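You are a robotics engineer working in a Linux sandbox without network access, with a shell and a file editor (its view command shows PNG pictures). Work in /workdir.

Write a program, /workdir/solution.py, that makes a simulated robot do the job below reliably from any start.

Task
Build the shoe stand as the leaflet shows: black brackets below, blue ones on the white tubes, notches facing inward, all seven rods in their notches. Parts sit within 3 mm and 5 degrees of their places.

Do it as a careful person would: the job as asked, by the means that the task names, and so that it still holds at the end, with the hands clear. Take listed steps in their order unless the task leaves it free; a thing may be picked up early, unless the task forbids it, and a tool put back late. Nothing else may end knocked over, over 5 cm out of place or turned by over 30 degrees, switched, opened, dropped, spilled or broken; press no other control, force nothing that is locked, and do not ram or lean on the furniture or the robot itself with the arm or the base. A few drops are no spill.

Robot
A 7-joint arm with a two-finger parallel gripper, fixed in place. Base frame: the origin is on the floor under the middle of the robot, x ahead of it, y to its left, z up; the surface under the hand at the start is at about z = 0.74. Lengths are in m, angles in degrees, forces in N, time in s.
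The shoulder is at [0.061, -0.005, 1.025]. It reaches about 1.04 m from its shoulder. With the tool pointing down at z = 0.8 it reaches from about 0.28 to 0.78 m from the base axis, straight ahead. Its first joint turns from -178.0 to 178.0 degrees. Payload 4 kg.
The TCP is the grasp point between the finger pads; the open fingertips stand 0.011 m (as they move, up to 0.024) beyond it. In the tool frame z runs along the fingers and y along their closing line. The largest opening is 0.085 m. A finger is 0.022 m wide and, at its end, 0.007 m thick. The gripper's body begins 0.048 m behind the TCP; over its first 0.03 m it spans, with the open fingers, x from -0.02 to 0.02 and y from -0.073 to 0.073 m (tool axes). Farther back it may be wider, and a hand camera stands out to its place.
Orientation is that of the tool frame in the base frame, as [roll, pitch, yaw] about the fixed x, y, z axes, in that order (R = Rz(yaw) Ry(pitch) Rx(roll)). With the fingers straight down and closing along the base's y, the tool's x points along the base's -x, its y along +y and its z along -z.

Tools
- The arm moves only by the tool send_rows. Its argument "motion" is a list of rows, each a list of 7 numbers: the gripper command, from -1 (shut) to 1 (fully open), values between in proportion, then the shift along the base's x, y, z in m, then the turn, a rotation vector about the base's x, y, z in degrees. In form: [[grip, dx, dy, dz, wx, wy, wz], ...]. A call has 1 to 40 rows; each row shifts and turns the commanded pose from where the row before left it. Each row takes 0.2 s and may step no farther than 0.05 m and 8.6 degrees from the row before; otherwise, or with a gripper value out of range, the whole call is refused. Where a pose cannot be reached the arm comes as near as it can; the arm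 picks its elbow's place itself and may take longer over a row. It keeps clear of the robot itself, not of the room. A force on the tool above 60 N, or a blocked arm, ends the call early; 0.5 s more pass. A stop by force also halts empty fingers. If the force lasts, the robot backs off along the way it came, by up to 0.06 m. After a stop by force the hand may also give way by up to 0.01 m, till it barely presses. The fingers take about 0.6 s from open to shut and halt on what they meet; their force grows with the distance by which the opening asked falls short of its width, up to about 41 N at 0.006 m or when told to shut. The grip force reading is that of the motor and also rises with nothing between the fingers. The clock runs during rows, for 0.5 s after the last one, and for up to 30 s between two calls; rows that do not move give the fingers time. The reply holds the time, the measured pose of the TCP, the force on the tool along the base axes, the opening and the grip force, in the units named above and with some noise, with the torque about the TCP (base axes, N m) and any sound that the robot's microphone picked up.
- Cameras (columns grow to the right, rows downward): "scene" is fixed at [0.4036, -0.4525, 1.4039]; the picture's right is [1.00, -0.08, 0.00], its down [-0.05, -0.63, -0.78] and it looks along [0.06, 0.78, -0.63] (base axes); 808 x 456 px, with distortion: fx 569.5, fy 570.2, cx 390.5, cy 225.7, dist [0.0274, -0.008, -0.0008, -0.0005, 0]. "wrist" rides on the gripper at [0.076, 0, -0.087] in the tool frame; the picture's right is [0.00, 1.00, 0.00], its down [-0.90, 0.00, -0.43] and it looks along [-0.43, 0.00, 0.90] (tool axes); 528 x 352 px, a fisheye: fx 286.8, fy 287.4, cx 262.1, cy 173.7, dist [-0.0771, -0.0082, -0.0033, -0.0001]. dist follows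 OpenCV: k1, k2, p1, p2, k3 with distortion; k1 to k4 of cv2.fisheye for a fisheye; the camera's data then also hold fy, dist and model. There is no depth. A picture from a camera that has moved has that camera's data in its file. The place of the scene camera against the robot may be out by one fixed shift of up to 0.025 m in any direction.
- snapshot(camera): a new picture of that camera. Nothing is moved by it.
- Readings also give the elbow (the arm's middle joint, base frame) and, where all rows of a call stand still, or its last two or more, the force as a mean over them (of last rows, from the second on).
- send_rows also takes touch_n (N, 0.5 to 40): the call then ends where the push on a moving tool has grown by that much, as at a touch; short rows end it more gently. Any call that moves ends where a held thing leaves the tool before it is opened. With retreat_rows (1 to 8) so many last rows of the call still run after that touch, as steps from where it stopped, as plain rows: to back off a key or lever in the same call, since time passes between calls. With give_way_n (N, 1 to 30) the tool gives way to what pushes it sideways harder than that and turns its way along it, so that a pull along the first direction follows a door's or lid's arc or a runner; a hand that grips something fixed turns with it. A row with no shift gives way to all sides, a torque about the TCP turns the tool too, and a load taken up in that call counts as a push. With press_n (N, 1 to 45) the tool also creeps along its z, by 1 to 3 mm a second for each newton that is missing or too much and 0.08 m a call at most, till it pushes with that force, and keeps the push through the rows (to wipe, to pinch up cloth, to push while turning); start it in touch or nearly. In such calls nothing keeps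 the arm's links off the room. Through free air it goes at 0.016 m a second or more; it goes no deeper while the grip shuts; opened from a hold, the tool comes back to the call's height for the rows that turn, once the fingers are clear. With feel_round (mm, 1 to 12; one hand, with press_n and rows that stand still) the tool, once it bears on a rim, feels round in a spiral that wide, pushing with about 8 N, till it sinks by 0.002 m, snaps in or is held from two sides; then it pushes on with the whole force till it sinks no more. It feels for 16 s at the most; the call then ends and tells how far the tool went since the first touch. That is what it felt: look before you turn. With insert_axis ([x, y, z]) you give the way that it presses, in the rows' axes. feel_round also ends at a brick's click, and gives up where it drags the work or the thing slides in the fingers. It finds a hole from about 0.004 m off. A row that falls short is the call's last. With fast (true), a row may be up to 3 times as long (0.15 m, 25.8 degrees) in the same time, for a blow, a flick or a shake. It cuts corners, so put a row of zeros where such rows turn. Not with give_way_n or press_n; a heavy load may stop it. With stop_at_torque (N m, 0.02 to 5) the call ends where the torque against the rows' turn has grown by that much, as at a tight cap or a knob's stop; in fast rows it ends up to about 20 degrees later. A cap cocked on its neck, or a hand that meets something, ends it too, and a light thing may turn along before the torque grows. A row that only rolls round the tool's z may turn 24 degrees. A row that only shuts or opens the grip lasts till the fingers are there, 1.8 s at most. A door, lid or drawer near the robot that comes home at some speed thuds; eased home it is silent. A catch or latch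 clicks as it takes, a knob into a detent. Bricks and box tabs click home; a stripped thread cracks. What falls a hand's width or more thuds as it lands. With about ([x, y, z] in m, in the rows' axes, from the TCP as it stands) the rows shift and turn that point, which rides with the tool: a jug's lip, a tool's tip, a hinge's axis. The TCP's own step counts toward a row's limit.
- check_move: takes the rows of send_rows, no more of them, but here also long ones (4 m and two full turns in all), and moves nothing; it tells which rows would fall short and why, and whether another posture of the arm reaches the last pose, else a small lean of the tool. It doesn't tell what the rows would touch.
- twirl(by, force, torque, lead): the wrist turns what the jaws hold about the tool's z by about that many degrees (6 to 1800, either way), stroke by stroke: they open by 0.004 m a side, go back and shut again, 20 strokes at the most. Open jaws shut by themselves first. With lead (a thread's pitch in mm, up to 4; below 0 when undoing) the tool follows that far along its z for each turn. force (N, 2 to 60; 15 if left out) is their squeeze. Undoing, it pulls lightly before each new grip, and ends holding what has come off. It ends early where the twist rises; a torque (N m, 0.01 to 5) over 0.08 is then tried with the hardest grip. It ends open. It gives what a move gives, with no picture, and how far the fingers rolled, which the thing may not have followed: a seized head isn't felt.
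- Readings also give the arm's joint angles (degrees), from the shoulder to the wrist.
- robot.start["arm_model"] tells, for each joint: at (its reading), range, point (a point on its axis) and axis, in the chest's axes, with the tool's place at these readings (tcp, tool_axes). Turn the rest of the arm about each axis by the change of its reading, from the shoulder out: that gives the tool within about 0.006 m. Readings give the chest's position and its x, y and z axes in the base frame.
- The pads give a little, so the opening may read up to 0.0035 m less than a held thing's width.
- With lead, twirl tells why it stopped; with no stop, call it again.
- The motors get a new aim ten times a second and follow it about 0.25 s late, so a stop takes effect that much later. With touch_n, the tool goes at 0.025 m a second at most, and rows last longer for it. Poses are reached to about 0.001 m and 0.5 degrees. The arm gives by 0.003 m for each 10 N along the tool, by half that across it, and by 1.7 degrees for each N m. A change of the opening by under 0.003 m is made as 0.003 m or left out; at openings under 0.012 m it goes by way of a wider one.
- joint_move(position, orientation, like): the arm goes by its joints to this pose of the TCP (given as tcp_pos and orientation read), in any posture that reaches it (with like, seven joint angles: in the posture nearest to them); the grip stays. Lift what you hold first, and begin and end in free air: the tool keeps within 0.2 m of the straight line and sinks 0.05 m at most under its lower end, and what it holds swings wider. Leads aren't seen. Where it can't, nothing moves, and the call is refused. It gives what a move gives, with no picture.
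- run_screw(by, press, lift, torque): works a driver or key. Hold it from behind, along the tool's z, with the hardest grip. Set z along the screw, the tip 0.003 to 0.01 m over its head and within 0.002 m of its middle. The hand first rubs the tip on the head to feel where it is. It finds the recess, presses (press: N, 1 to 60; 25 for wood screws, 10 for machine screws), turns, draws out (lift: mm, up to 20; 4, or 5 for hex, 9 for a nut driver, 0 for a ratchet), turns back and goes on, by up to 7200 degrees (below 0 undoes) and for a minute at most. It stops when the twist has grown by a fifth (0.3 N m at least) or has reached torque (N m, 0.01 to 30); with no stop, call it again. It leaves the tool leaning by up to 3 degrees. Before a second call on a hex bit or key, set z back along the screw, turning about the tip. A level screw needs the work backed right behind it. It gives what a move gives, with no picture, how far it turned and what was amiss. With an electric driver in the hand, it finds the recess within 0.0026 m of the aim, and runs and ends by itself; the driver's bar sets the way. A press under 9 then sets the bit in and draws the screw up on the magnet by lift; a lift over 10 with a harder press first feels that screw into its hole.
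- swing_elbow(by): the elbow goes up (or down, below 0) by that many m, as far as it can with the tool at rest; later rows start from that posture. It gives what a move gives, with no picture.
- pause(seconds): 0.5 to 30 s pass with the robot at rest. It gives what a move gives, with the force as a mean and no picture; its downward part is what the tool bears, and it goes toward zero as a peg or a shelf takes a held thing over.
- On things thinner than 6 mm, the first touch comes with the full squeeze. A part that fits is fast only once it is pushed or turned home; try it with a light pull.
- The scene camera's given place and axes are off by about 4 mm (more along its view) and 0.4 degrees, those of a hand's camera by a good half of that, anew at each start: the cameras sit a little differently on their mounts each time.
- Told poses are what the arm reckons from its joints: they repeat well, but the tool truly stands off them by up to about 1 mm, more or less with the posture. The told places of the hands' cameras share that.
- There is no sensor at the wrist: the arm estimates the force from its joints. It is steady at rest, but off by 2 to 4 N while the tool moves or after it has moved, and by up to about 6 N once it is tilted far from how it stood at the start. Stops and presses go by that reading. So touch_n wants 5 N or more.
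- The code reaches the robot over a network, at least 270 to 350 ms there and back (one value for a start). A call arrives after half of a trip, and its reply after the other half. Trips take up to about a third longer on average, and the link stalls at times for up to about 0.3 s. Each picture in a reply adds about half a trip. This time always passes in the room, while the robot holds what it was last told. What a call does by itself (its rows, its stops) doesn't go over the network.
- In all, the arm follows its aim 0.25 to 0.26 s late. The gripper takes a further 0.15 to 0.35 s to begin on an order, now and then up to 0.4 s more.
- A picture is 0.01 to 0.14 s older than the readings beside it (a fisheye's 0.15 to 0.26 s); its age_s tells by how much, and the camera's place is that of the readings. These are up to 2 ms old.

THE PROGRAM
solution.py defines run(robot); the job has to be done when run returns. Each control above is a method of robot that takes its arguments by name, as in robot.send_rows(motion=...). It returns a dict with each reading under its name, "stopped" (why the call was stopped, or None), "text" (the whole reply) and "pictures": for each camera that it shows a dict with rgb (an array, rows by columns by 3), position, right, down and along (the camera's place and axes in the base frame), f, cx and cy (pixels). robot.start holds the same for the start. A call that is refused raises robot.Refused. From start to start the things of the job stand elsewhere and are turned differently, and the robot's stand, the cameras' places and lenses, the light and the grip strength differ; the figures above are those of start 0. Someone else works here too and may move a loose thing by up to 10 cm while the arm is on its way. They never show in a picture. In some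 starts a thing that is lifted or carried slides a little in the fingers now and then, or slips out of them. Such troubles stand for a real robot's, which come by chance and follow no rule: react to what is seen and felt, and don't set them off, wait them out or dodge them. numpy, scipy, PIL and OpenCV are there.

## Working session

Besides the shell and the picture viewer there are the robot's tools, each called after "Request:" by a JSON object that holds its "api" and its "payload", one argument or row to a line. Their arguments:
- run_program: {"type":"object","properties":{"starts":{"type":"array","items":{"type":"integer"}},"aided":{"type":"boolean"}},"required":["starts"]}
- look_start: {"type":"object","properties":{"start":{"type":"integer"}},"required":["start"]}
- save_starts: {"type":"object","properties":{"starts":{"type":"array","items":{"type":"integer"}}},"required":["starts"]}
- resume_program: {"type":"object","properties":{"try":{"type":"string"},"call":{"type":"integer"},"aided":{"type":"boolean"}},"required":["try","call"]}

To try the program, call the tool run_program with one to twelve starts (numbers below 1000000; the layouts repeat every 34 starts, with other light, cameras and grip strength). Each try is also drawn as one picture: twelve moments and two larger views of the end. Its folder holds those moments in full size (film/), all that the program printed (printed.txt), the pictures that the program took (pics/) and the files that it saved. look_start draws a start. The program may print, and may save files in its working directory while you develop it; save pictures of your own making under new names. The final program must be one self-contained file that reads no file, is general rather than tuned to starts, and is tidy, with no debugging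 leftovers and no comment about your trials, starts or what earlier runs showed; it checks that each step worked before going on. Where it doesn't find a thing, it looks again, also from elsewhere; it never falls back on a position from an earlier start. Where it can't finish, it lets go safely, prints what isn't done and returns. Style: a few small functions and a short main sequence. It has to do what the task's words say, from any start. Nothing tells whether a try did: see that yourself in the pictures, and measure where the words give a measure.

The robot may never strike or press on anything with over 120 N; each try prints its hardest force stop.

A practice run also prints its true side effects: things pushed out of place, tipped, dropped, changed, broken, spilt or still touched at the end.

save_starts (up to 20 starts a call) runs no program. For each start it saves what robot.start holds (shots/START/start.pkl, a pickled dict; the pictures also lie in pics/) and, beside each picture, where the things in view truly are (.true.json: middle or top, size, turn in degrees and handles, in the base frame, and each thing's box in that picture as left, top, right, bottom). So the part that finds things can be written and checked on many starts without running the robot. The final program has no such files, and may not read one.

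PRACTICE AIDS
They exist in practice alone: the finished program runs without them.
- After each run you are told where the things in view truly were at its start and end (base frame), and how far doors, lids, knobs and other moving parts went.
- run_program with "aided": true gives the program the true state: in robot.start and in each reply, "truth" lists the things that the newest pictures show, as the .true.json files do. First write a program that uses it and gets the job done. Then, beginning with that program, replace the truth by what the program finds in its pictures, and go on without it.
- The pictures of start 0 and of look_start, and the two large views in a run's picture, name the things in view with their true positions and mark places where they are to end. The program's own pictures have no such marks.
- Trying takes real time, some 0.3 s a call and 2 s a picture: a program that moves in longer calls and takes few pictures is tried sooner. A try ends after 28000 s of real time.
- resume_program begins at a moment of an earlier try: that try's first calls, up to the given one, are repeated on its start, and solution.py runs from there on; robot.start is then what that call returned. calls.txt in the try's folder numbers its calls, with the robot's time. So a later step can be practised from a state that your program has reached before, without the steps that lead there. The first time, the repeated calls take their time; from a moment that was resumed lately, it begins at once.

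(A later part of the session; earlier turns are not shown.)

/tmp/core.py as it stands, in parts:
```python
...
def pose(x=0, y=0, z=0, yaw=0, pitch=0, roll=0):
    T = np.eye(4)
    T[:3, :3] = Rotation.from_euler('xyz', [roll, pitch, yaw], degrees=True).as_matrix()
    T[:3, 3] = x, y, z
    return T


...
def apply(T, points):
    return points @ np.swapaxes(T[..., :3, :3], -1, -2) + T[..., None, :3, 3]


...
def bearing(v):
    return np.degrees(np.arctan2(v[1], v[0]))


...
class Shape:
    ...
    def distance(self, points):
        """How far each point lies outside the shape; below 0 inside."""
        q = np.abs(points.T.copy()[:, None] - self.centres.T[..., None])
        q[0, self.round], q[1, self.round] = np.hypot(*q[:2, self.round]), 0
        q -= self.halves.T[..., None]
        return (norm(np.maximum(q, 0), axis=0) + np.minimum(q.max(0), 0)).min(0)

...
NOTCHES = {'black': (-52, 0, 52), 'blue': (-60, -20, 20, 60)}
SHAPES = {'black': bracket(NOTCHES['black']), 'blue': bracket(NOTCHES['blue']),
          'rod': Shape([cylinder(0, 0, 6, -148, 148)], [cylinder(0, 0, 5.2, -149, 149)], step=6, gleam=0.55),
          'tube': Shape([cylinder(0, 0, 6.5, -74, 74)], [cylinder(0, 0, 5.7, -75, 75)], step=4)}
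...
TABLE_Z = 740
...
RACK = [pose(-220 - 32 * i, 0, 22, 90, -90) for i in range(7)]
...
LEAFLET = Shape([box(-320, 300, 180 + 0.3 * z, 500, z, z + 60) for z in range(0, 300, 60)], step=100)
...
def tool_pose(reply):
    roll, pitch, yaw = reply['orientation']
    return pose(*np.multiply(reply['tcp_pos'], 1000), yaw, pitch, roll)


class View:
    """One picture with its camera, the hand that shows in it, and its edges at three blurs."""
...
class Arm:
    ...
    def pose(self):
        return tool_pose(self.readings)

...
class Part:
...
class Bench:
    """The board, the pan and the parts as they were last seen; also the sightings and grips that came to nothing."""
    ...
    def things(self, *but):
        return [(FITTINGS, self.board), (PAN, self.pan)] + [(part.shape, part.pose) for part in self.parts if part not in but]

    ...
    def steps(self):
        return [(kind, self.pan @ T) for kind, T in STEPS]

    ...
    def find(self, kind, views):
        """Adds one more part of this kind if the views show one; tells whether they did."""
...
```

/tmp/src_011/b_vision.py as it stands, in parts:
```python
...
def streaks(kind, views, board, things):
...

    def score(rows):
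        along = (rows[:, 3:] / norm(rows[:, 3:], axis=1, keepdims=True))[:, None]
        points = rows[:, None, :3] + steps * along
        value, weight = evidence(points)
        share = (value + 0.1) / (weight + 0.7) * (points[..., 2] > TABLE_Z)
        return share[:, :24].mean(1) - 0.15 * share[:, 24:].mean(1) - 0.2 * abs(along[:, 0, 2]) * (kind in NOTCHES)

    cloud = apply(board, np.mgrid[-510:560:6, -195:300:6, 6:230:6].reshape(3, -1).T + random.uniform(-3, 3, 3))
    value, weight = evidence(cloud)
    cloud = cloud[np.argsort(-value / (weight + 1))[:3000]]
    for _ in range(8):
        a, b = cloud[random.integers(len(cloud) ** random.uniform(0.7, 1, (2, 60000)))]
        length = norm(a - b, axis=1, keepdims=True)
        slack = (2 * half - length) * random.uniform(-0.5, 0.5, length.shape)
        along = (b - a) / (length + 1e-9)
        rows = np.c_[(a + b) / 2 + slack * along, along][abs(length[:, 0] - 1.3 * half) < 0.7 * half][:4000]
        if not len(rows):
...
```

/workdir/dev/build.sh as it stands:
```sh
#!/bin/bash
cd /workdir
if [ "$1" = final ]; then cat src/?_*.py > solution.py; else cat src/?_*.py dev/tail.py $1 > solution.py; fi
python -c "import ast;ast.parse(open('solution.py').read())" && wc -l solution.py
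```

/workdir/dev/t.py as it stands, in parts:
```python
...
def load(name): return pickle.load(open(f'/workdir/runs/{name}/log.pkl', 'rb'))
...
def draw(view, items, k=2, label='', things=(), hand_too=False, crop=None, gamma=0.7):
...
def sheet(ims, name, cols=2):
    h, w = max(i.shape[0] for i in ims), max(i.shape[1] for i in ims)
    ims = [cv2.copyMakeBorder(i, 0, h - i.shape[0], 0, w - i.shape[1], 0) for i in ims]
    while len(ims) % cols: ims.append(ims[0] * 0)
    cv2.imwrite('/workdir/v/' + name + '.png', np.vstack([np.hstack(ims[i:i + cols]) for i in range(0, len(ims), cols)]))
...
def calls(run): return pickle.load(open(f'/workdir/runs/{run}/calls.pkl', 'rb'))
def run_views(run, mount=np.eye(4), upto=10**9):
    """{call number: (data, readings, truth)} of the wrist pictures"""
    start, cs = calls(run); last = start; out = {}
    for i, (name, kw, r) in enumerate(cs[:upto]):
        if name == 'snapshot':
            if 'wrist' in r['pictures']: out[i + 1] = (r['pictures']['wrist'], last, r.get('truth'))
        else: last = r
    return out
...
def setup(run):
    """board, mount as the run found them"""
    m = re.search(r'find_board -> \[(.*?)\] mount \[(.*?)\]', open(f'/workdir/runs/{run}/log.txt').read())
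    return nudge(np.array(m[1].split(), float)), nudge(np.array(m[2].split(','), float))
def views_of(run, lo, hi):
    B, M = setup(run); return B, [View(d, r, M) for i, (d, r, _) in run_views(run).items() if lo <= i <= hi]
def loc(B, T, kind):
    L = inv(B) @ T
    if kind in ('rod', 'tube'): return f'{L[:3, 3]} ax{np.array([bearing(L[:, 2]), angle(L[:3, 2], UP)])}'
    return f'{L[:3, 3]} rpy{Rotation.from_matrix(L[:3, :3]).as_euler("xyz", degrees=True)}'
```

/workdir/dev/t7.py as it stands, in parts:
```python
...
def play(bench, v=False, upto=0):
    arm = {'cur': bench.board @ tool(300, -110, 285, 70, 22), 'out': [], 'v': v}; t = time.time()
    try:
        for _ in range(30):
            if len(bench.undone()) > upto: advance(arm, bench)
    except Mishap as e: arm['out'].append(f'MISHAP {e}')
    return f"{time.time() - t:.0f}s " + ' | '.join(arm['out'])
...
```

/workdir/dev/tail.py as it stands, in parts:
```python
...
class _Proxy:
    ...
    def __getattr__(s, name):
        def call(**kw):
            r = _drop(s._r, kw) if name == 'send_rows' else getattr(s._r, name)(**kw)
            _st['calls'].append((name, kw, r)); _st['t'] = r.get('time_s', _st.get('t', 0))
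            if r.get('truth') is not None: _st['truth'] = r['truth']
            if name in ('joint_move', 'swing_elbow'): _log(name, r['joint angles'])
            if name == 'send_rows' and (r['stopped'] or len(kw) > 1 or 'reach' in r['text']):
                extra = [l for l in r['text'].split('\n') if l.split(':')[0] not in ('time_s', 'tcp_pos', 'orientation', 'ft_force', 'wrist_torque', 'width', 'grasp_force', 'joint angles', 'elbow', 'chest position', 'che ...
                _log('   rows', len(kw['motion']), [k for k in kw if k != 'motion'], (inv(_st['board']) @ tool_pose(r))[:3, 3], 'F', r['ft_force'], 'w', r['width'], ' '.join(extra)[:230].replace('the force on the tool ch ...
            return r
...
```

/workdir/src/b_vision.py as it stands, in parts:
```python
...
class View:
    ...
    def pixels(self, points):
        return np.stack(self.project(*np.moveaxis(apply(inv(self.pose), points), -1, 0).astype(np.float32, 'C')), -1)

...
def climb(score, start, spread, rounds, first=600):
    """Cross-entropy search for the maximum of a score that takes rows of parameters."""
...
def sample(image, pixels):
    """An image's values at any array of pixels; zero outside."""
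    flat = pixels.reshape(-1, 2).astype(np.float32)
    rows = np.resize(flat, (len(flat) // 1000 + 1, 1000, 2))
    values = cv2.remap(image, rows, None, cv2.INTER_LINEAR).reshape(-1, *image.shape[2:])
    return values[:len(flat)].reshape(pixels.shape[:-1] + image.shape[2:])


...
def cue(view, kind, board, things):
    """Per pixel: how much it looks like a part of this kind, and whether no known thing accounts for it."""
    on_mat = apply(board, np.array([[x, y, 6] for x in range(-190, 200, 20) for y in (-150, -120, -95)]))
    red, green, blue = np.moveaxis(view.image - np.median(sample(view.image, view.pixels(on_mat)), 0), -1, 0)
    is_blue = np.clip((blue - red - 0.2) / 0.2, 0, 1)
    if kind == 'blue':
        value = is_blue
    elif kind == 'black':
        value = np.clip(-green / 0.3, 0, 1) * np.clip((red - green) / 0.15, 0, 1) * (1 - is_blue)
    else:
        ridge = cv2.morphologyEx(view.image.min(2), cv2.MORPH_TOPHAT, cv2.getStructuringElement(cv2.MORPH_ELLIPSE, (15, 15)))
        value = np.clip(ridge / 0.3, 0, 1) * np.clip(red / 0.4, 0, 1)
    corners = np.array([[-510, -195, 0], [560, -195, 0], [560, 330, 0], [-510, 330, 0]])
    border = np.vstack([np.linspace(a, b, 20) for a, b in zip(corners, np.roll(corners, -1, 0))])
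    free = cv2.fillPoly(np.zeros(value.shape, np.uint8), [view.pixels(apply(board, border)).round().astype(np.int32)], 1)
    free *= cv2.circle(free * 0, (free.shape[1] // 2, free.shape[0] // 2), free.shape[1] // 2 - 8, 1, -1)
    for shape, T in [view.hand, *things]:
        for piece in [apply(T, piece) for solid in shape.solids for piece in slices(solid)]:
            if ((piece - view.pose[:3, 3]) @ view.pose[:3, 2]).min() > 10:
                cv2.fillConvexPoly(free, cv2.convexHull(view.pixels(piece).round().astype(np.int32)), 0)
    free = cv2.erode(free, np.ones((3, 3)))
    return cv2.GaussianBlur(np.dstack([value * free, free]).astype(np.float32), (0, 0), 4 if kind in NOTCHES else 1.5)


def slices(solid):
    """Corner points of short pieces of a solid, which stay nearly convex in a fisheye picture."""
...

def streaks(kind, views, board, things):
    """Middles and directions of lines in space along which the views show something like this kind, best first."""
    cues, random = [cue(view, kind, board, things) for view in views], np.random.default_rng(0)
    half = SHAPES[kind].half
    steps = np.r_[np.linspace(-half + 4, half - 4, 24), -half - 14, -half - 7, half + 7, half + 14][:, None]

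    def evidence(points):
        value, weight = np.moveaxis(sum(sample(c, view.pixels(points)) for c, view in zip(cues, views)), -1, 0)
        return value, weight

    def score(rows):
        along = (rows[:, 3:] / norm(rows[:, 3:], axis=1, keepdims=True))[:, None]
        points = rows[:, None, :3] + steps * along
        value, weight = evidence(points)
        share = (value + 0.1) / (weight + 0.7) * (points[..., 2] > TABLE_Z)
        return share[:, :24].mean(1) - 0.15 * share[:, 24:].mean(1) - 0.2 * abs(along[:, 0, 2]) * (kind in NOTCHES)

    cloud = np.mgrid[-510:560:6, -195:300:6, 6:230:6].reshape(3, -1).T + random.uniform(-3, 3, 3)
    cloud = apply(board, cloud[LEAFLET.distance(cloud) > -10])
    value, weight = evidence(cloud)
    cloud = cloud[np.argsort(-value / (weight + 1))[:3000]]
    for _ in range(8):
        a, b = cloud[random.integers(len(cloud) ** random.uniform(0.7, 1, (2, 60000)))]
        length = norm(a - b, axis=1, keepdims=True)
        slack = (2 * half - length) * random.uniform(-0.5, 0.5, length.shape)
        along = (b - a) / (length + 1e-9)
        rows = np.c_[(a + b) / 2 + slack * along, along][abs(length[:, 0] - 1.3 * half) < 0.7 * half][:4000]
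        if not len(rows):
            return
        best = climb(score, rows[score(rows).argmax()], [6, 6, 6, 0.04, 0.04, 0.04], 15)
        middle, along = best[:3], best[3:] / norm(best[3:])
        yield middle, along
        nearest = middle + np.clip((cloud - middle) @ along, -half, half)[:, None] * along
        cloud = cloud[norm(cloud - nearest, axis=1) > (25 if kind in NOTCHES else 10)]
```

View /workdir/runs/013_start12/film.png

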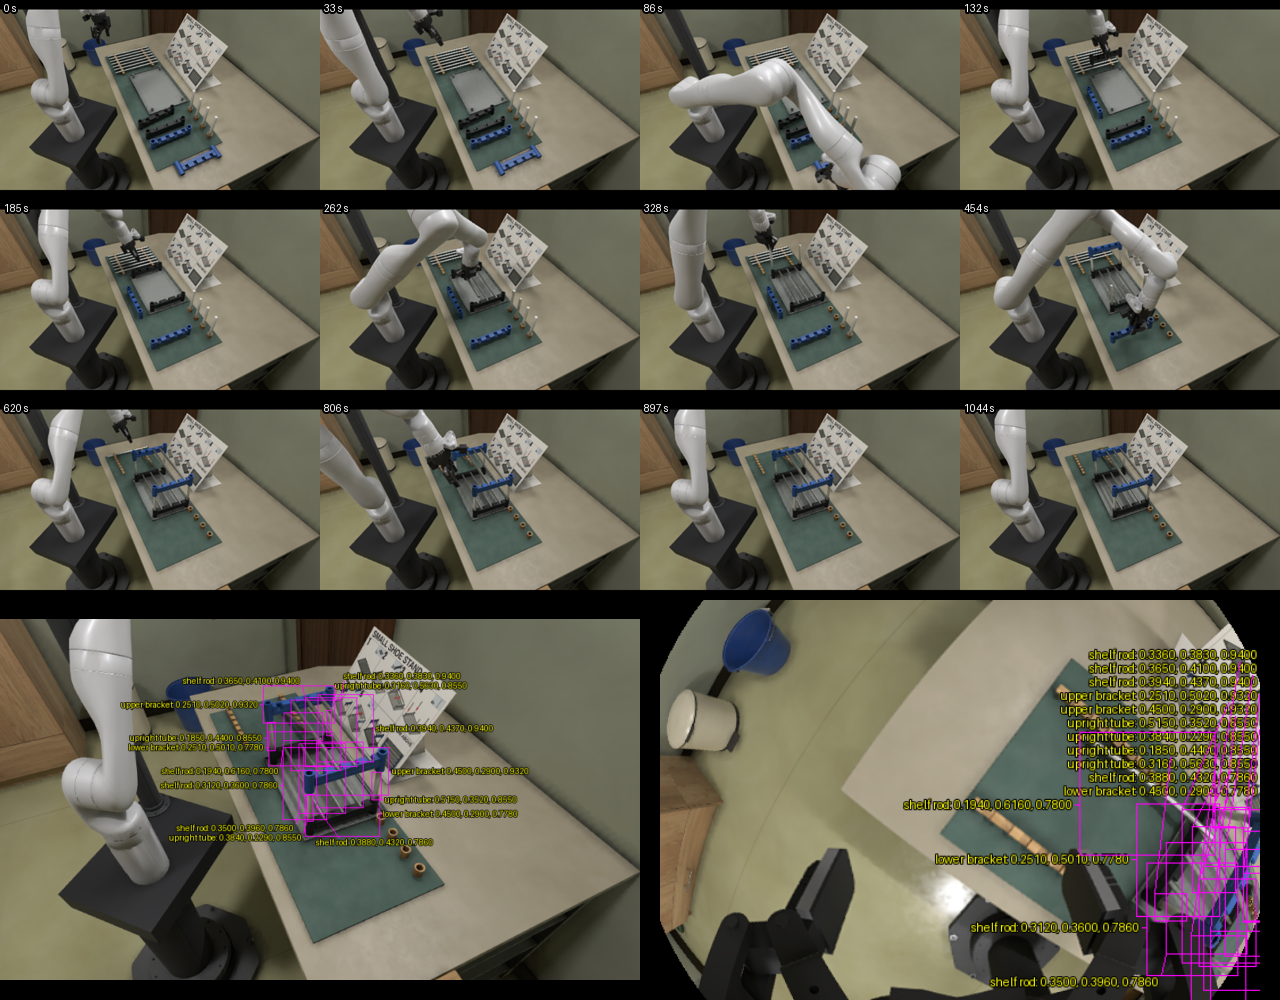

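```bash
cd /workdir/dev && grep -E "survey|MISHAP" ../runs/013_start12/log.txt | cut -c1-120 | sed -n 3,7p; cat > t23.py <<'E'
from t import *
run='013_start12'
B,M=setup(run)
rv=run_views(run)
ks=[k for k in rv if 293<=k<=320]
print(ks)
vs=[View(*rv[k][:2],M) for k in ks]
for k in ks[:3]:
    print([ (x['centre'],x['yaw'],x['tilt'],x.get('size')) for x in rv[k][2] if x['name']=='shelf rod' and abs(x['centre'][2]-0.78)<0.003])
sheet([draw(v,[],1.25,str(k)) for v,k in list(zip(vs,ks))[:3]+list(zip(vs,ks))[-2:]+list(zip(vs,ks))[-3:-2]],'a',2)
E
python t23.py; awk -F'[][ ]' '$2>=293 && $2<=320' ../runs/013_start12/log.txt | grep "fit rod" | tail -22 | cut -c1-150
```

```text
[292 t530 c49] MISHAP in place stopped in row 15: the held thing left the tool; the commanded pose is now the measured o
[294 t533 c49] survey 
[317 t571 c64] survey -> 14 parts, undone 3 pan [41.9  2.9  0. ] rpy[ 0.  -0.  -1.7]
[356 t649 c66] survey 
[380 t688 c82] survey -> 14 parts, undone 1 pan [41.9  2.9  0. ] rpy[ 0.  -0.  -1.7]
[297, 299, 301, 303, 305, 307, 309, 311, 313, 315, 317, 320]
[([0.194, 0.616, 0.78], -40.0, 156, [0.298, 0.012, 0.012])]
[([0.194, 0.616, 0.78], -40.0, 156, [0.298, 0.012, 0.012])]
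[([0.194, 0.616, 0.78], -40.0, 156, [0.298, 0.012, 0.012])]
[317 t571 c60]       fit rod 11 v [-284.1  -12.3   22.2] ax[-90.1  90.1] moved [ 0.2  0.1 12.3 -0.1 -0.1 -0. ] q 0.02 s -162 
[317 t571 c60]       fit rod 11 v [-315.8  -12.1   21.7] ax[-90.  90.] moved [-0.3 -0.2 12.1 -0.  -0.  -0. ] q 0.02 s -127 
[317 t571 c60]       fit rod 11 v [-349.6  -11.5   23.9] ax[-90.1  89.9] moved [ 1.9  1.6 11.5 -0.1  0.1 -0. ] q 0.07 s -74 
[317 t571 c61]       fit rod 11 v [ 47.6  57.  199.6] ax[-1.2 90.2] moved [-0.4  0.7  4.1  0.5 -0.2 -0. ] q 0.15 s 25 
[317 t571 c61]       fit rod 11 v [ 36.3  14.9 198.1] ax[-1.7 90.2] moved [-1.9  3.2 -6.1  0.1 -0.2  0. ] q 0.12 s 1 
[317 t571 c61]       fit rod 11 v [ 41.6 -21.  202.5] ax[-1.7 90.1] moved [ 2.5 -1.2  0.4  0.  -0.1 -0. ] q 0.13 s 9 
[317 t571 c62]       fit rod 4 v [-174.4  224.5  130.5] ax[ 84.2 152.5] moved [-1.5 -2.1 -6.   2.2 -1.5  0. ] q 0.17 s 22 
[317 t571 c62]       fit rod 11 v [-174.6  224.6  129.9] ax[ 84.6 152.6] moved [-0.2 -0.3  0.6  0.1 -0.1 -0. ] q 0.16 s 17 
[317 t571 c62]       fit rod 4 v [-34.1 233.3 104.2] ax[-133.7   34.9] moved [ -4.4   1.1 -26.9   0.2  -1.6   0. ] q 0.30 s 127 
[317 t571 c62]       fit rod 11 v [-24.7 243.7  83.1] ax[-133.8   35. ] moved [ -0.6   0.3 -25.3  -0.1  -0.1  -0. ] q 0.27 s 130 
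[317 t571 c62]       fit rod 4 v [-144.1  234.8   16.2] ax[178.5  89.5] moved [  2.8   0.7 -11.4   0.6   0.7  -0. ] q 0.16 s 38 
[317 t571 c62]       fit rod 11 v [-154.5  232.9    7.9] ax[178.   89.2] moved [-8.4 -2.2 10.3 -0.5  0.2 -0. ] q 0.19 s 108 
[317 t571 c62]       fit rod 4 v [-126.4  222.4  126.9] ax[-20.5  52.6] moved [ 3.1  2.7 -2.1 -2.3  3.2 -0. ] q 0.24 s 81 
[317 t571 c63]       fit rod 11 v [-82.5 208.6 169.8] ax[-21.1  53.3] moved [ 6.1 -2.6 62.5 -0.5 -0.8  0. ] q 0.17 s 24 
[317 t571 c63]       fit rod 4 v [-17.4 237.5  96.1] ax[ 35.9 140.7] moved [-2.7 -1.  18.3 -0.4  0.5 -0. ] q 0.12 s 2 
[317 t571 c63]       fit rod 11 v [ -8.  244.8  81.8] ax[ 35.3 140.1] moved [ 0.2 -0.4 18.6 -0.4  0.6  0. ] q 0.10 s -22 
[317 t571 c63]       fit rod 4 v [-21.5 236.9 103.3] ax[ 36.2 135.9] moved [-0.7  0.6 10.8 -1.4  2.6 -0. ] q 0.15 s 26 
[317 t571 c63]       fit rod 11 v [-20.9 237.1 101.8] ax[ 35.9 136.1] moved [-0.6  0.2  1.4 -0.1 -0.1  0. ] q 0.13 s 9 
[317 t571 c63]       fit rod 4 v [-95.6 240.8  95.3] ax[147.8 133.4] moved [-2.8 -0.4  5.  -1.8  1.1  0. ] q 0.18 s 41 
[317 t571 c63]       fit rod 11 v [-82.8 233.8 110.8] ax[147.7 134.4] moved [  1.2   0.9 -21.2  -0.1  -1.   -0. ] q 0.15 s 25 
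[317 t571 c64]       fit rod 4 v [-93.3 232.3 119.9] ax[ 58.3 148.1] moved [-3.3 -1.4  5.4 -0.5  1.2 -0. ] q 0.19 s 41 
[317 t571 c64]       fit rod 11 v [-101.4  217.6  152.8] ax[ 58.  147.3] moved [  3.1   0.9 -36.8  -0.2   0.9   0. ] q 0.12 s 1 
```

View /workdir/v/a.png

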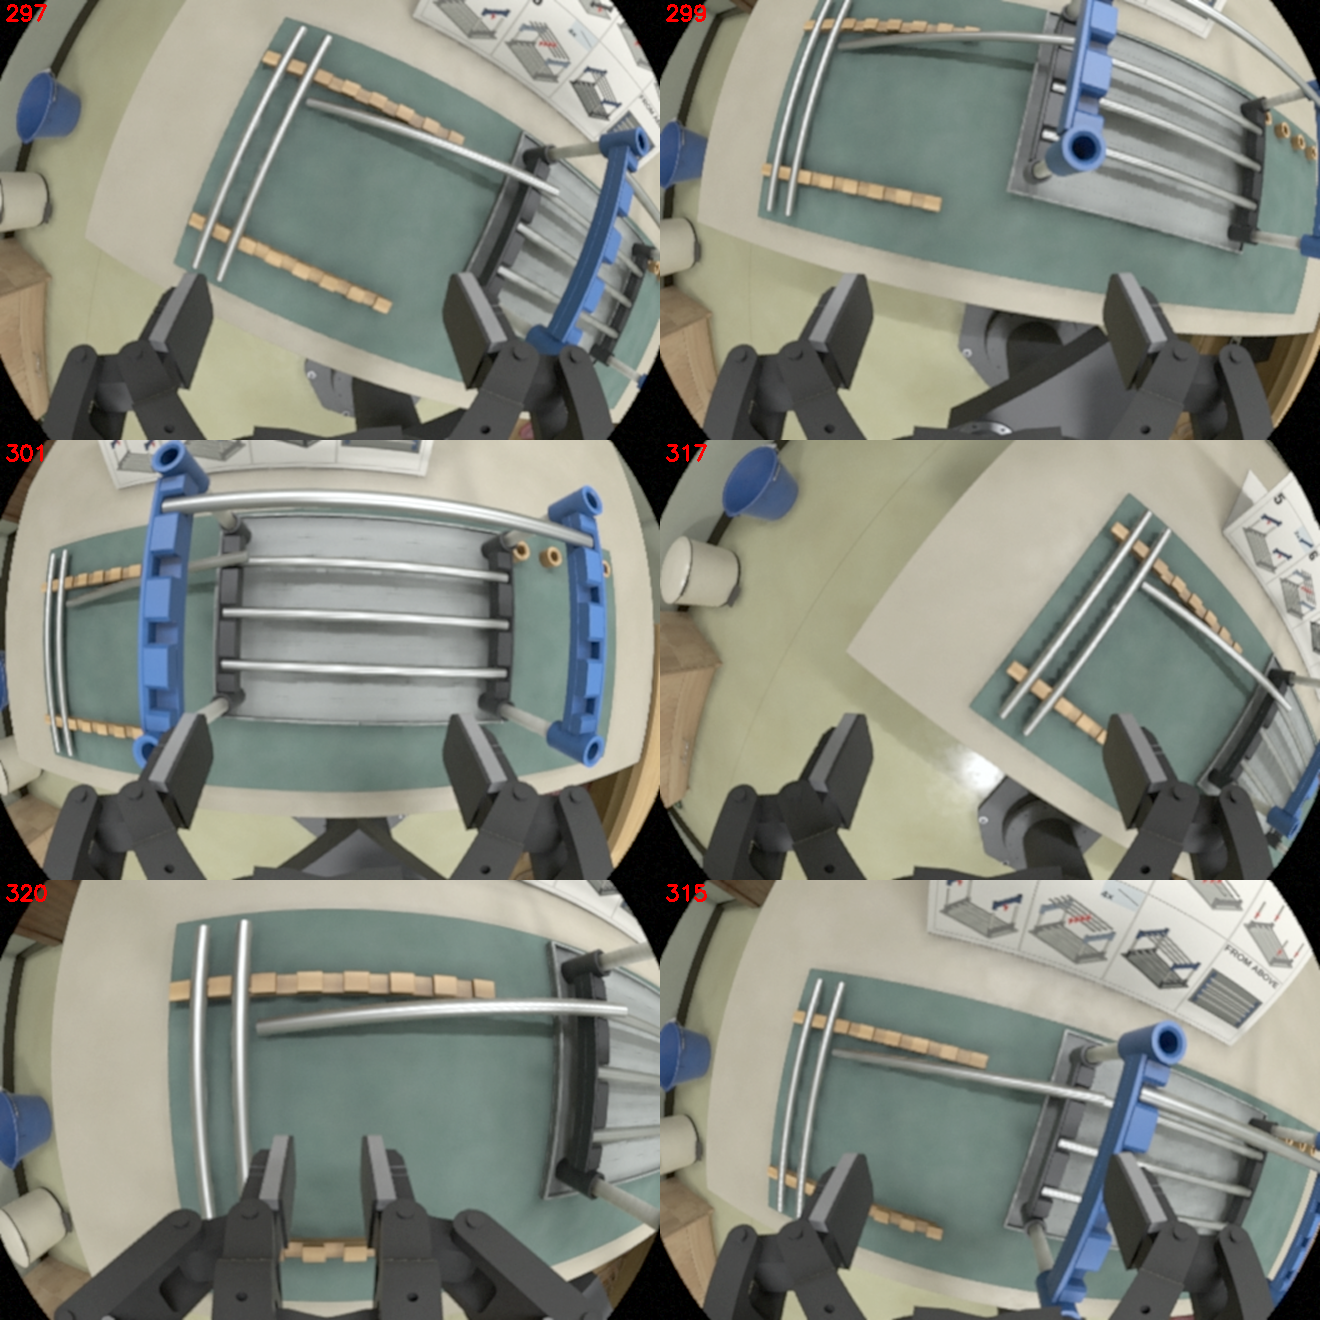

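```bash
cd /workdir && grep -E "release ->|pick |place |MISHAP|rows" runs/013_start12/log.txt | sed -E 's/ +/ /g; s/rpy\[[^]]*\] (cost|w) .*//; s/F \[([^]]*)\]/F \1/' | cut -c1-150 | awk '/release/ || /MISHAP/' 
```

```text
[48 t113 c36] release -> blue [ 70.2 -123.2 34.8] rpy[-0.2 -0.1 89.8] pan [ 0. 0. -0.] rpy[ 0. 0. -0.] undone 15
[68 t145 c37] release -> black [-145. 35. 38.] rpy[ 0. 0. -0.] pan [ 0. 0. -0.] rpy[ 0. 0. -0.] undone 14
[88 t176 c38] release -> black [145. 35. 38.] rpy[ 0. 0. 180.] pan [ 0. 0. -0.] rpy[ 0. 0. -0.] undone 13
[107 t209 c39] release -> rod [ 0.2 87. 46. ] ax[-0. 90.] pan [ 0. 0. -0.] rpy[ 0. 0. -0.] undone 12
[126 t240 c39] release -> rod [ 0.4 35. 46. ] ax[-0. 90.] pan [ 0. 0. -0.] rpy[ 0. 0. -0.] undone 11
[145 t272 c40] release -> rod [ 0. -17. 46.] ax[-0. 90.] pan [ 0. 0. -0.] rpy[ 0. 0. -0.] undone 10
[165 t306 c41] release -> tube [-145. 125. 115.] ax[-135. 0.] pan [ 0. 0. -0.] rpy[ 0. 0. -0.] undone 9
[184 t339 c42] release -> tube [-145. -55. 115.] ax[-170.7 0. ] pan [ 0. 0. -0.] rpy[ 0. 0. -0.] undone 8
[203 t370 c43] release -> tube [145. -55. 115.] ax[-170.7 0. ] pan [ 0. 0. -0.] rpy[ 0. 0. -0.] undone 7
[222 t399 c44] release -> tube [145. 125. 115.] ax[-170.7 0. ] pan [ 0. 0. -0.] rpy[ 0. 0. -0.] undone 6
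[242 t434 c46] release -> blue [-145. 35. 192.] rpy[ 0. 0. -0.] pan [ 0. 0. -0.] rpy[ 0. 0. -0.] undone 5
[262 t473 c47] release -> blue [145. 35. 192.] rpy[ 0. 0. 180.] pan [ 0. 0. -0.] rpy[ 0. 0. -0.] undone 4
[281 t507 c48] release -> rod [ 0.3 95. 200. ] ax[-0. 90.] pan [ 0. 0. -0.] rpy[ 0. 0. -0.] undone 3
[292 t530 c49] MISHAP in place stopped in row 15: the held thing left the tool; the commanded pose is now the measured one
[336 t612 c65] release -> rod [ 43.7 57.8 200. ] ax[-1.7 90. ] pan [41.9 2.9 0. ] rpy[ 0. -0. -1.7] undone 2
[355 t647 c66] release -> rod [ 42.1 17.9 200. ] ax[-1.7 90. ] pan [41.9 2.9 0. ] rpy[ 0. -0. -1.7] undone 1
```

```bash
cd /workdir/dev && cat > t24.py <<'E'
from t import *
run,lo,hi=sys.argv[1],int(sys.argv[2]),int(sys.argv[3])
B,M=setup(run); start,cs=calls(run); last=start
for i,(name,kw,r) in enumerate(cs,1):
    if lo<=i<=hi:
        if name=='snapshot':
            print(i,'snap',[ (x['name'][:5],apply(inv(B),np.multiply(x['centre'],1000))[0].round(0).tolist()) for x in r.get('truth') or [] if 'upper' in x['name']])
        else:
            L=inv(B)@tool_pose(r); print(i,name,len(kw.get('motion',[])),'t',r['time_s'],L[:3,3],'head',round(bearing(L[:,0])),'w',r['width'],'F',r['ft_force'],'q',np.round(r['joint angles']).tolist(),'elbow',apply(inv(B),np.multiply(r['elbow'],1000))[0].round(0),(r['stopped'] or '')[:45]); 
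            if r['stopped']: print(r['text'][-260:].replace('\n',' | '))
E
python t24.py 013_start12 279 297; cd ..; sed -n 286,294p runs/013_start12/calls.txt | cut -c1-200; ls runs/013_start12/film
```

```text
279 snap [('upper', [146.0, 35.0, 192.0]), ('upper', [-146.0, 35.0, 192.0])]
280 send_rows 3 t 506.7 [ -2.3 155.8 331.6] head 180 w 0.0236 F [-2.2, -2.2, 0.3] q [32.0, 50.0, -51.0, 38.0, 18.0, 95.0, 71.0] elbow [ 198. -136.  557.] 
281 snap [('upper', [146.0, 35.0, 192.0]), ('upper', [-146.0, 35.0, 192.0])]
282 send_rows 15 t 511.8 [-287.5    2.4  332.6] head 90 w 0.0236 F [-0.9, -2.1, 1.2] q [84.0, 33.0, -20.0, 62.0, 28.0, 76.0, -60.0] elbow [ -22. -269.  639.] 
283 send_rows 5 t 513.6 [-287.6    1.9  154.4] head 90 w 0.0236 F [0.5, -1.8, 0.6] q [85.0, 40.0, -17.0, 82.0, 35.0, 51.0, -72.0] elbow [ -52. -235.  606.] 
284 snap [('upper', [146.0, 35.0, 192.0]), ('upper', [-146.0, 35.0, 192.0])]
285 send_rows 3 t 515.6 [-347.5    2.3   88.1] head 90 w 0.0236 F [0.1, -1.0, 0.9] q [91.0, 51.0, -14.0, 74.0, 37.0, 50.0, -77.0] elbow [-112. -218.  552.] 
286 snap [('upper', [146.0, 35.0, 192.0]), ('upper', [-146.0, 35.0, 192.0])]
287 send_rows 1 t 517.2 [-349.2    1.3   80.2] head 90 w 0.0236 F [0.3, -2.3, 1.3] q [91.0, 51.0, -14.0, 75.0, 37.0, 48.0, -78.0] elbow [-115. -218.  550.] 
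288 send_rows 12 t 520.5 [-347.5    2.5   34.2] head 90 w 0.0236 F [0.8, -1.2, 1.3] q [92.0, 55.0, -13.0, 77.0, 40.0, 44.0, -82.0] elbow [-129. -208.  527.] 
289 send_rows 1 t 521.9 [-347.5    2.5   34.7] head 90 w 0.012 F [0.9, -1.0, 1.6] q [92.0, 55.0, -13.0, 77.0, 40.0, 44.0, -82.0] elbow [-129. -208.  527.] 
290 send_rows 4 t 524.2 [-347.2    2.5   88.6] head 90 w 0.012 F [0.1, -1.0, 0.7] q [91.0, 51.0, -15.0, 75.0, 38.0, 50.0, -78.0] elbow [-112. -217.  552.] 
291 send_rows 5 t 526.2 [-347.5    1.9  268.1] head 90 w 0.012 F [-0.5, -0.8, -0.9] q [90.0, 41.0, -19.0, 59.0, 31.0, 73.0, -65.0] elbow [ -74. -250.  603.] 
292 send_rows 15 t 530.0 [ -1.   55.6 268.7] head -180 w 0.0 F [-2.1, -0.4, 0.7] q [15.0, 42.0, -61.0, 77.0, 17.0, 72.0, 66.0] elbow [ 264. -213.  603.] stopped in row 15: the held thing left the to
nts allow a turn about the tool's z of: [280.0, -140.0] | chest position: [-0.0001, 0.0001, 1.0247] | chest axes: [[1.0, 0.0, -0.0001], [0.0, 1.0, 0.0], [0.0001, 0.0, 1.0]] | stopped in row 15: the held thing left the tool; the commanded pose is now the measured one
293 send_rows 1 t 531.4 [ -0.8  55.7 268.8] head -180 w 0.012 F [-2.2, -0.2, 0.2] q [15.0, 42.0, -61.0, 77.0, 17.0, 72.0, 66.0] elbow [ 265. -214.  603.] 
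294 send_rows 3 t 532.9 [ -1.2  54.9 323.5] head -180 w 0.012 F [-2.7, -1.2, -0.6] q [16.0, 39.0, -62.0, 70.0, 15.0, 80.0, 66.0] elbow [ 253. -225.  615.] 
295 send_rows 1 t 534.9 [ -1.2  55.1 323.2] head -180 w 0.0852 F [-2.8, -0.9, -0.1] q [16.0, 39.0, -62.0, 70.0, 15.0, 80.0, 66.0] elbow [ 253. -224.  615.] 
296 send_rows 12 t 538.1 [-289.6  -49.6  284.9] head 114 w 0.0852 F [0.1, -2.4, 0.6] q [76.0, 26.0, -30.0, 84.0, 30.0, 57.0, -46.0] elbow [  28. -287.  663.] 
297 snap [('upper', [188.0, 33.0, 192.0]), ('upper', [-102.0, 42.0, 192.0])]
286 515.9 s snapshot
287 517.2 s send_rows
288 520.5 s send_rows
289 521.9 s send_rows
290 524.2 s send_rows
291 526.2 s send_rows
292 530.0 s send_rows
293 531.4 s send_rows
294 532.9 s send_rows
00_0s.png
01_33s.png
02_86s.png
03_132s.png
04_185s.png
05_262s.png
06_328s.png
07_454s.png
08_620s.png
09_806s.png
10_897s.png
11_1044s.png
```

```bash
cd /workdir && cat > dev/exp2.py <<'E'
def run(robot):
    import pickle
    start, cs = pickle.load(open('/workdir/runs/013_start12/calls.pkl', 'rb'))
    rows = cs[291][1]['motion']; out = []
    for i in range(0, 15, 2):
        r = robot.send_rows(motion=rows[i:i + 2])
        s = robot.snapshot(camera='scene')
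        out.append((r, s))
        if r['stopped']: break
    out.append((r, robot.snapshot(camera='scene')))
    pickle.dump(out, open('exp.pkl', 'wb'))
E
python - <<'E'
import pickle
start, cs = pickle.load(open('/workdir/runs/013_start12/calls.pkl', 'rb'))
rows = cs[291][1]['motion']
s=open('/workdir/dev/exp2.py').read().replace("    start, cs = pickle.load(open('/workdir/runs/013_start12/calls.pkl', 'rb'))\n","").replace("cs[291][1]['motion']",repr(rows))
open('/workdir/dev/exp2.py','w').write(s)
E
dev/build.sh dev/exp2.py
```

```text
1174 solution.py
```

Request:
{"api": "resume_program", "payload": {
  "try": "013_start12",
  "call": 291,
  "aided": true
}}

```text
start 12: the program ran to its end; ended at 529 s after 3 calls; force stops 0; side effects: none; picture: runs/014_start12/film.png
truly, at the start (base frame, m): lower bracket middle [0.402, 0.209, 0.774], turned -39.0 degrees; lower bracket middle [0.462, 0.167, 0.774], turned 135.0 degrees; shelf rod middle [0.138, 0.555, 0.762], turned 45.0 degrees; shelf rod middle [0.115, 0.578, 0.762], turned 45.0 degrees; shelf rod middle [0.093, 0.6, 0.762], turned 45.0 degrees; upright tube middle [0.543, 0.327, 0.821], turned -45.0 degrees; upright tube middle [0.583, 0.287, 0.821], turned -45.0 degrees; upright tube middle [0.622, 0.247, 0.821], turned -45.0 degrees; upright tube middle [0.662, 0.208, 0.821], turned -45.0 degrees; upper bracket middle [0.502, 0.127, 0.774], turned -45.0 degrees; upper bracket middle [0.638, 0.075, 0.752], turned -45.0 degrees; shelf rod middle [0.07, 0.623, 0.762], turned 45.0 degrees; shelf rod middle [0.047, 0.646, 0.762], turned 45.0 degrees; shelf rod middle [0.025, 0.668, 0.762], turned 45.0 degrees; shelf rod middle [0.002, 0.691, 0.762], turned 45.0 degrees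; shoe stand kit board middle [0.293, 0.4, 0.755], turned -45.0 degrees
truly, at the end (base frame, m): lower bracket middle [0.216, 0.527, 0.778], turned -45.0 degrees; lower bracket middle [0.421, 0.321, 0.778], turned 135.0 degrees; shelf rod middle [0.355, 0.46, 0.786], turned 135.0 degrees; shelf rod middle [0.319, 0.424, 0.786], turned 135.0 degrees; shelf rod middle [0.282, 0.387, 0.786], turned 135.0 degrees; upright tube middle [0.279, 0.59, 0.855], turned -15.0 degrees; upright tube middle [0.152, 0.463, 0.855], turned 15.0 degrees; upright tube middle [0.357, 0.257, 0.855], turned -45.0 degrees; upright tube middle [0.485, 0.385, 0.855], turned -45.0 degrees; upper bracket middle [0.421, 0.321, 0.932], turned 135.0 degrees; upper bracket middle [0.215, 0.527, 0.932], turned -45.0 degrees; shelf rod middle [0.361, 0.467, 0.94], turned 135.0 degrees; shelf rod middle [0.143, 0.642, 0.762], turned 55.0 degrees; shelf rod middle [0.025, 0.668, 0.762], turned 45.0 degrees; shelf rod middle [0.002, 0.691, 0.762], turned 45.0 degrees; shoe stand kit board middle [0.293, 0.4, 0.755], turned -45.0 degrees
```

```bash
cd /workdir/dev && python - <<'E'
from t import *
B,M=setup('013_start12')
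out=pickle.load(open('../runs/014_start12/exp.pkl','rb'))
for r,s in out:
    L=inv(B)@tool_pose(r); print(r['time_s'],L[:3,3],round(bearing(L[:,0])),r['width'],r['stopped'])
    print('   ',[(apply(inv(B),np.multiply(x['centre'],1000))[0].round(0).tolist(),x['yaw']+45,x['tilt']) for x in s['truth'] if x['name']=='shelf rod' and apply(inv(B),np.multiply(x['centre'],1000))[0][0]<-100])
start,cs=calls('013_start12')
for i in (289,290,291,292): print(i,cs[i-1][2]['grasp_force'],cs[i-1][2]['width'],[l for l in cs[i-1][2]['text'].split('\n') if 'sound' in l or 'hear' in l or 'thud' in l])
print(out[0][0]['text'][-300:])
E
```

```text
527.6 [-301.5    9.5  268.4] 102 0.0 stopped in row 2: the held thing left the tool; the commanded pose is now the measured one
    [([-278.0, 65.0, 22.0], 100.0, 11), ([-380.0, 0.0, 22.0], 90.0, 0), ([-412.0, 0.0, 22.0], 90.0, 0)]
527.6 [-301.5    9.5  268.4] 102 0.0 stopped in row 2: the held thing left the tool; the commanded pose is now the measured one
    [([-278.0, 65.0, 22.0], 100.0, 11), ([-380.0, 0.0, 22.0], 90.0, 0), ([-412.0, 0.0, 22.0], 90.0, 0)]
289 29.9 0.012 []
290 29.8 0.012 []
291 29.7 0.012 []
292 23.3 0.0 []
ow: [0.105, 0.244, 1.3639]
joints allow a turn about the tool's z of: [140.0, -240.0]
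chest position: [-0.0001, 0.0001, 1.0247]
chest axes: [[1.0, 0.0, 0.0], [0.0, 1.0, 0.0], [0.0, 0.0, 1.0]]
heard: thud, thud
stopped in row 2: the held thing left the tool; the commanded pose is now the measured one
```

```bash
cd /workdir && python - <<'E'
p='src/b_vision.py'; s=open(p).read()
s=s.replace("    for shape, T in [view.hand, *things]:\n        for piece in","    for shape, T in [view.hand, (LEAFLET, board), *things]:\n        for piece in")
s=s.replace('''    cloud = np.mgrid[-510:560:6, -195:300:6, 6:230:6].reshape(3, -1).T + random.uniform(-3, 3, 3)
    cloud = apply(board, cloud[LEAFLET.distance(cloud) > -10])
''','''    cloud = apply(board, np.mgrid[-510:560:6, -195:300:6, 6:230:6].reshape(3, -1).T + random.uniform(-3, 3, 3))
''')
open(p,'w').write(s)
E
cd dev && cat > t25.py <<'E'
from t import *
run='013_start12'
B,vs=views_of(run,297,317)
bench=Bench(B); bench.pan=B@pose(41.9,2.9,0,-1.7)
bench.parts=[Part(k,T) for k,T in bench.steps()[:12]]+[Part('rod',B@T) for T in RACK[5:]]
for V in (vs[:6],vs):
    t=time.time()
    for m,a in streaks('rod',V,B,bench.things()): print(apply(inv(B),m)[0],B[:3,:3].T@a*100)
    print(time.time()-t); t=time.time()
    print(bench.find('rod',V),loc(B,bench.parts[-1].pose,'rod'),time.time()-t); last=bench.parts.pop()
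ims=[cv2.resize((np.dstack([c[...,0],c[...,0],c[...,1]*0.5])*255).astype(np.uint8),None,fx=1,fy=1) for c in [cue(v,'rod',B,bench.things()) for v in vs[:6]]]
sheet(ims,'a',3)
from t7 import play
bench.parts.append(last); print(play(bench))
E
python t25.py
```

```text
[-322.4   29.8  202.6] [-16.6  20.9 -96.4]
[-309.1   30.   210. ] [ -6.9  22.6 -97.2]
[-298.1   23.1  244.8] [ -4.3 -24.3  96.9]
[-220.6   57.7  145.1] [ 23.3  25.9 -93.7]
[-312.1   42.9  153.6] [ 39.2 -17.   90.4]
[-291.6   46.9  149.2] [-12.  -23.9  96.4]
[-295.8   46.   150.6] [ -5.2  22.4 -97.3]
[-148.    91.6  128.4] [ -3.8 -55.8  82.9]
0.7619211673736572
False [-412.    0.   22.] ax[-90.  90.] 2.7035675048828125
[-411.6    3.1   24.1] [  -0.2 -100.    -0. ]
[-411.6    3.1   24.1] [  0.1 100.    0. ]
[-411.6    3.1   24.1] [  -0.1 -100.    -0. ]
[-411.6    3.1   24.1] [  0.1 100.   -0. ]
[-411.6    3.1   24.2] [  -0.1 -100.     0. ]
[-411.6    3.1   24. ] [  0.1 100.    0. ]
[-411.6    3.1   24.1] [  -0.1 -100.     0. ]
[-411.6    3.1   24.1] [  0.1 100.   -0. ]
1.1541950702667236
True [-412.     0.1   22. ] ax[-90.  90.] 0.9712586402893066
0s rod c0.0 | rod c0.0 | MISHAP a rod is missing
```

View /workdir/v/a.png

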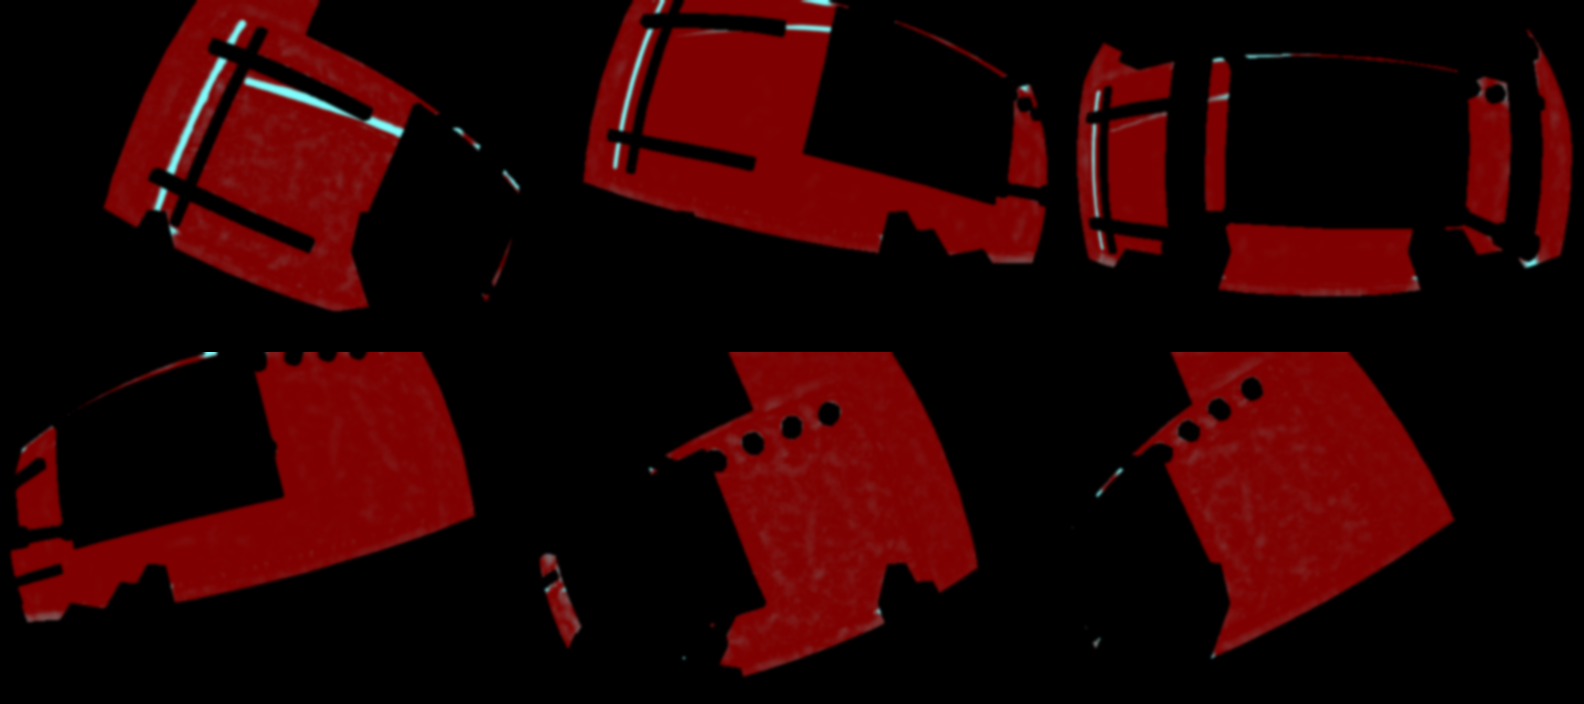

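```bash
cd /workdir && python - <<'E'
p='src/b_vision.py'; s=open(p).read()
s=s.replace("for solid in shape.solids for piece in slices(solid)]:","for solid in shape.solids if solid[5] > 3 for piece in slices(solid)]:")
s=s.replace('''whether no known thing accounts for it."""''','''whether no known thing but the floor accounts for it."""''')
old=s[s.index('def streaks('):]
new='''def streaks(kind, views, board, things):
    """Middles and directions of lines in space along which the views show something like this kind, best first."""
    cues, random, lines = [cue(view, kind, board, things) for view in views], np.random.default_rng(0), []
    half = SHAPES[kind].half
    steps = np.r_[np.linspace(-half + 4, half - 4, 24), -half - 14, -half - 7, half + 7, half + 14][:, None]

    def evidence(points):
        """The views' mean vote for each point, without the best one: a single view cannot tell the depth."""
        votes = np.array([sample(c, view.pixels(points)) for c, view in zip(cues, views)])
        value, weight = np.moveaxis(votes.sum(0) - 0.9 * votes.max(0), -1, 0)
        new = [norm(np.cross(points - middle, along), axis=-1) > (20 if kind in NOTCHES else 9) for middle, along in lines]
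        return (value + 0.05) / (weight + 0.7) * np.all([points[..., 2] > TABLE_Z, *new], 0)

    def score(rows):
        along = (rows[:, 3:] / norm(rows[:, 3:], axis=1, keepdims=True))[:, None]
        share = evidence(rows[:, None, :3] + steps * along)
        return (share[:, :24].mean(1) - 0.15 * share[:, 24:].mean(1)) * (1 - 0.4 * along[:, 0, 2] ** 2)

    cloud = apply(board, np.mgrid[-510:560:6, -195:300:6, 6:240:6].reshape(3, -1).T + random.uniform(-3, 3, 3))
    cloud = cloud[np.argsort(-np.concatenate([evidence(chunk) for chunk in np.array_split(cloud, 20)]))[:4000]]
    for _ in range(8):
        a, b = cloud[np.argsort(-evidence(cloud))][random.integers(len(cloud) ** random.uniform(0.6, 1, (2, 60000)))]
        length = norm(a - b, axis=1, keepdims=True)
        slack = (2 * half - length) * random.uniform(-0.5, 0.5, length.shape)
        along = (b - a) / (length + 1e-9)
        rows = np.c_[(a + b) / 2 + slack * along, along][abs(length[:, 0] - 1.15 * half) < 0.85 * half][:4000]
        if not len(rows):
            return
        best = climb(score, rows[score(rows).argmax()], [6, 6, 6, 0.04, 0.04, 0.04], 15)
        lines.append((best[:3], best[3:] / norm(best[3:])))
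        yield lines[-1]
'''
s=s.replace(old,new); open(p,'w').write(s)
E
cd dev && sed -i 's/; last=bench.parts.pop()/; last=bench.parts.pop() if len(bench.parts)==15 else None/' t25.py && python t25.py
```

```text
[52.3 94.7  5.1] [-99.9   1.5   3.5]
[62.6 90.5 15.3] [99.9 -2.6 -2.2]
[21.3 88.6 24.8] [99.9 -2.6 -2.3]
[203.4  69.5  14. ] [-1.4 99.5 -9.7]
[78.7 84.1 32.1] [99.9 -2.6 -2.3]
[ 32.   49.9 103. ] [-80.7 -23.6  54.1]
[ 67.  -18.7  13. ] [99.9 -3.  -2.6]
[200.4  -4.6  13. ] [-2.3 99.6 -9.1]
0.9430277347564697
True [66.8 86.5 20.8] ax[-2.2 89.1] 3.0010714530944824
[56.6 95.7  5.1] [-100.     2.4    0.1]
[63.4 91.6 14.2] [100.   -3.    0.3]
[64.8 88.3 22.7] [99.9 -3.2  0.3]
[66.9 85.4 31.3] [99.9 -3.2  0.3]
[-225.3   82.    42.9] [-97.4  -8.5 -21. ]
[ 63.3 -18.6  14.1] [-99.4   5.4  -9.2]
[205.   55.2  18.2] [ -4.3 -99.9  -2.3]
[ 22.2 -17.9  19.4] [99.5 -4.7  9.2]
1.3569416999816895
True [-223.8   82.6   39.8] ax[-175.1  101.4] 3.4128787517547607
16s MISHAP the rod cannot be taken
```

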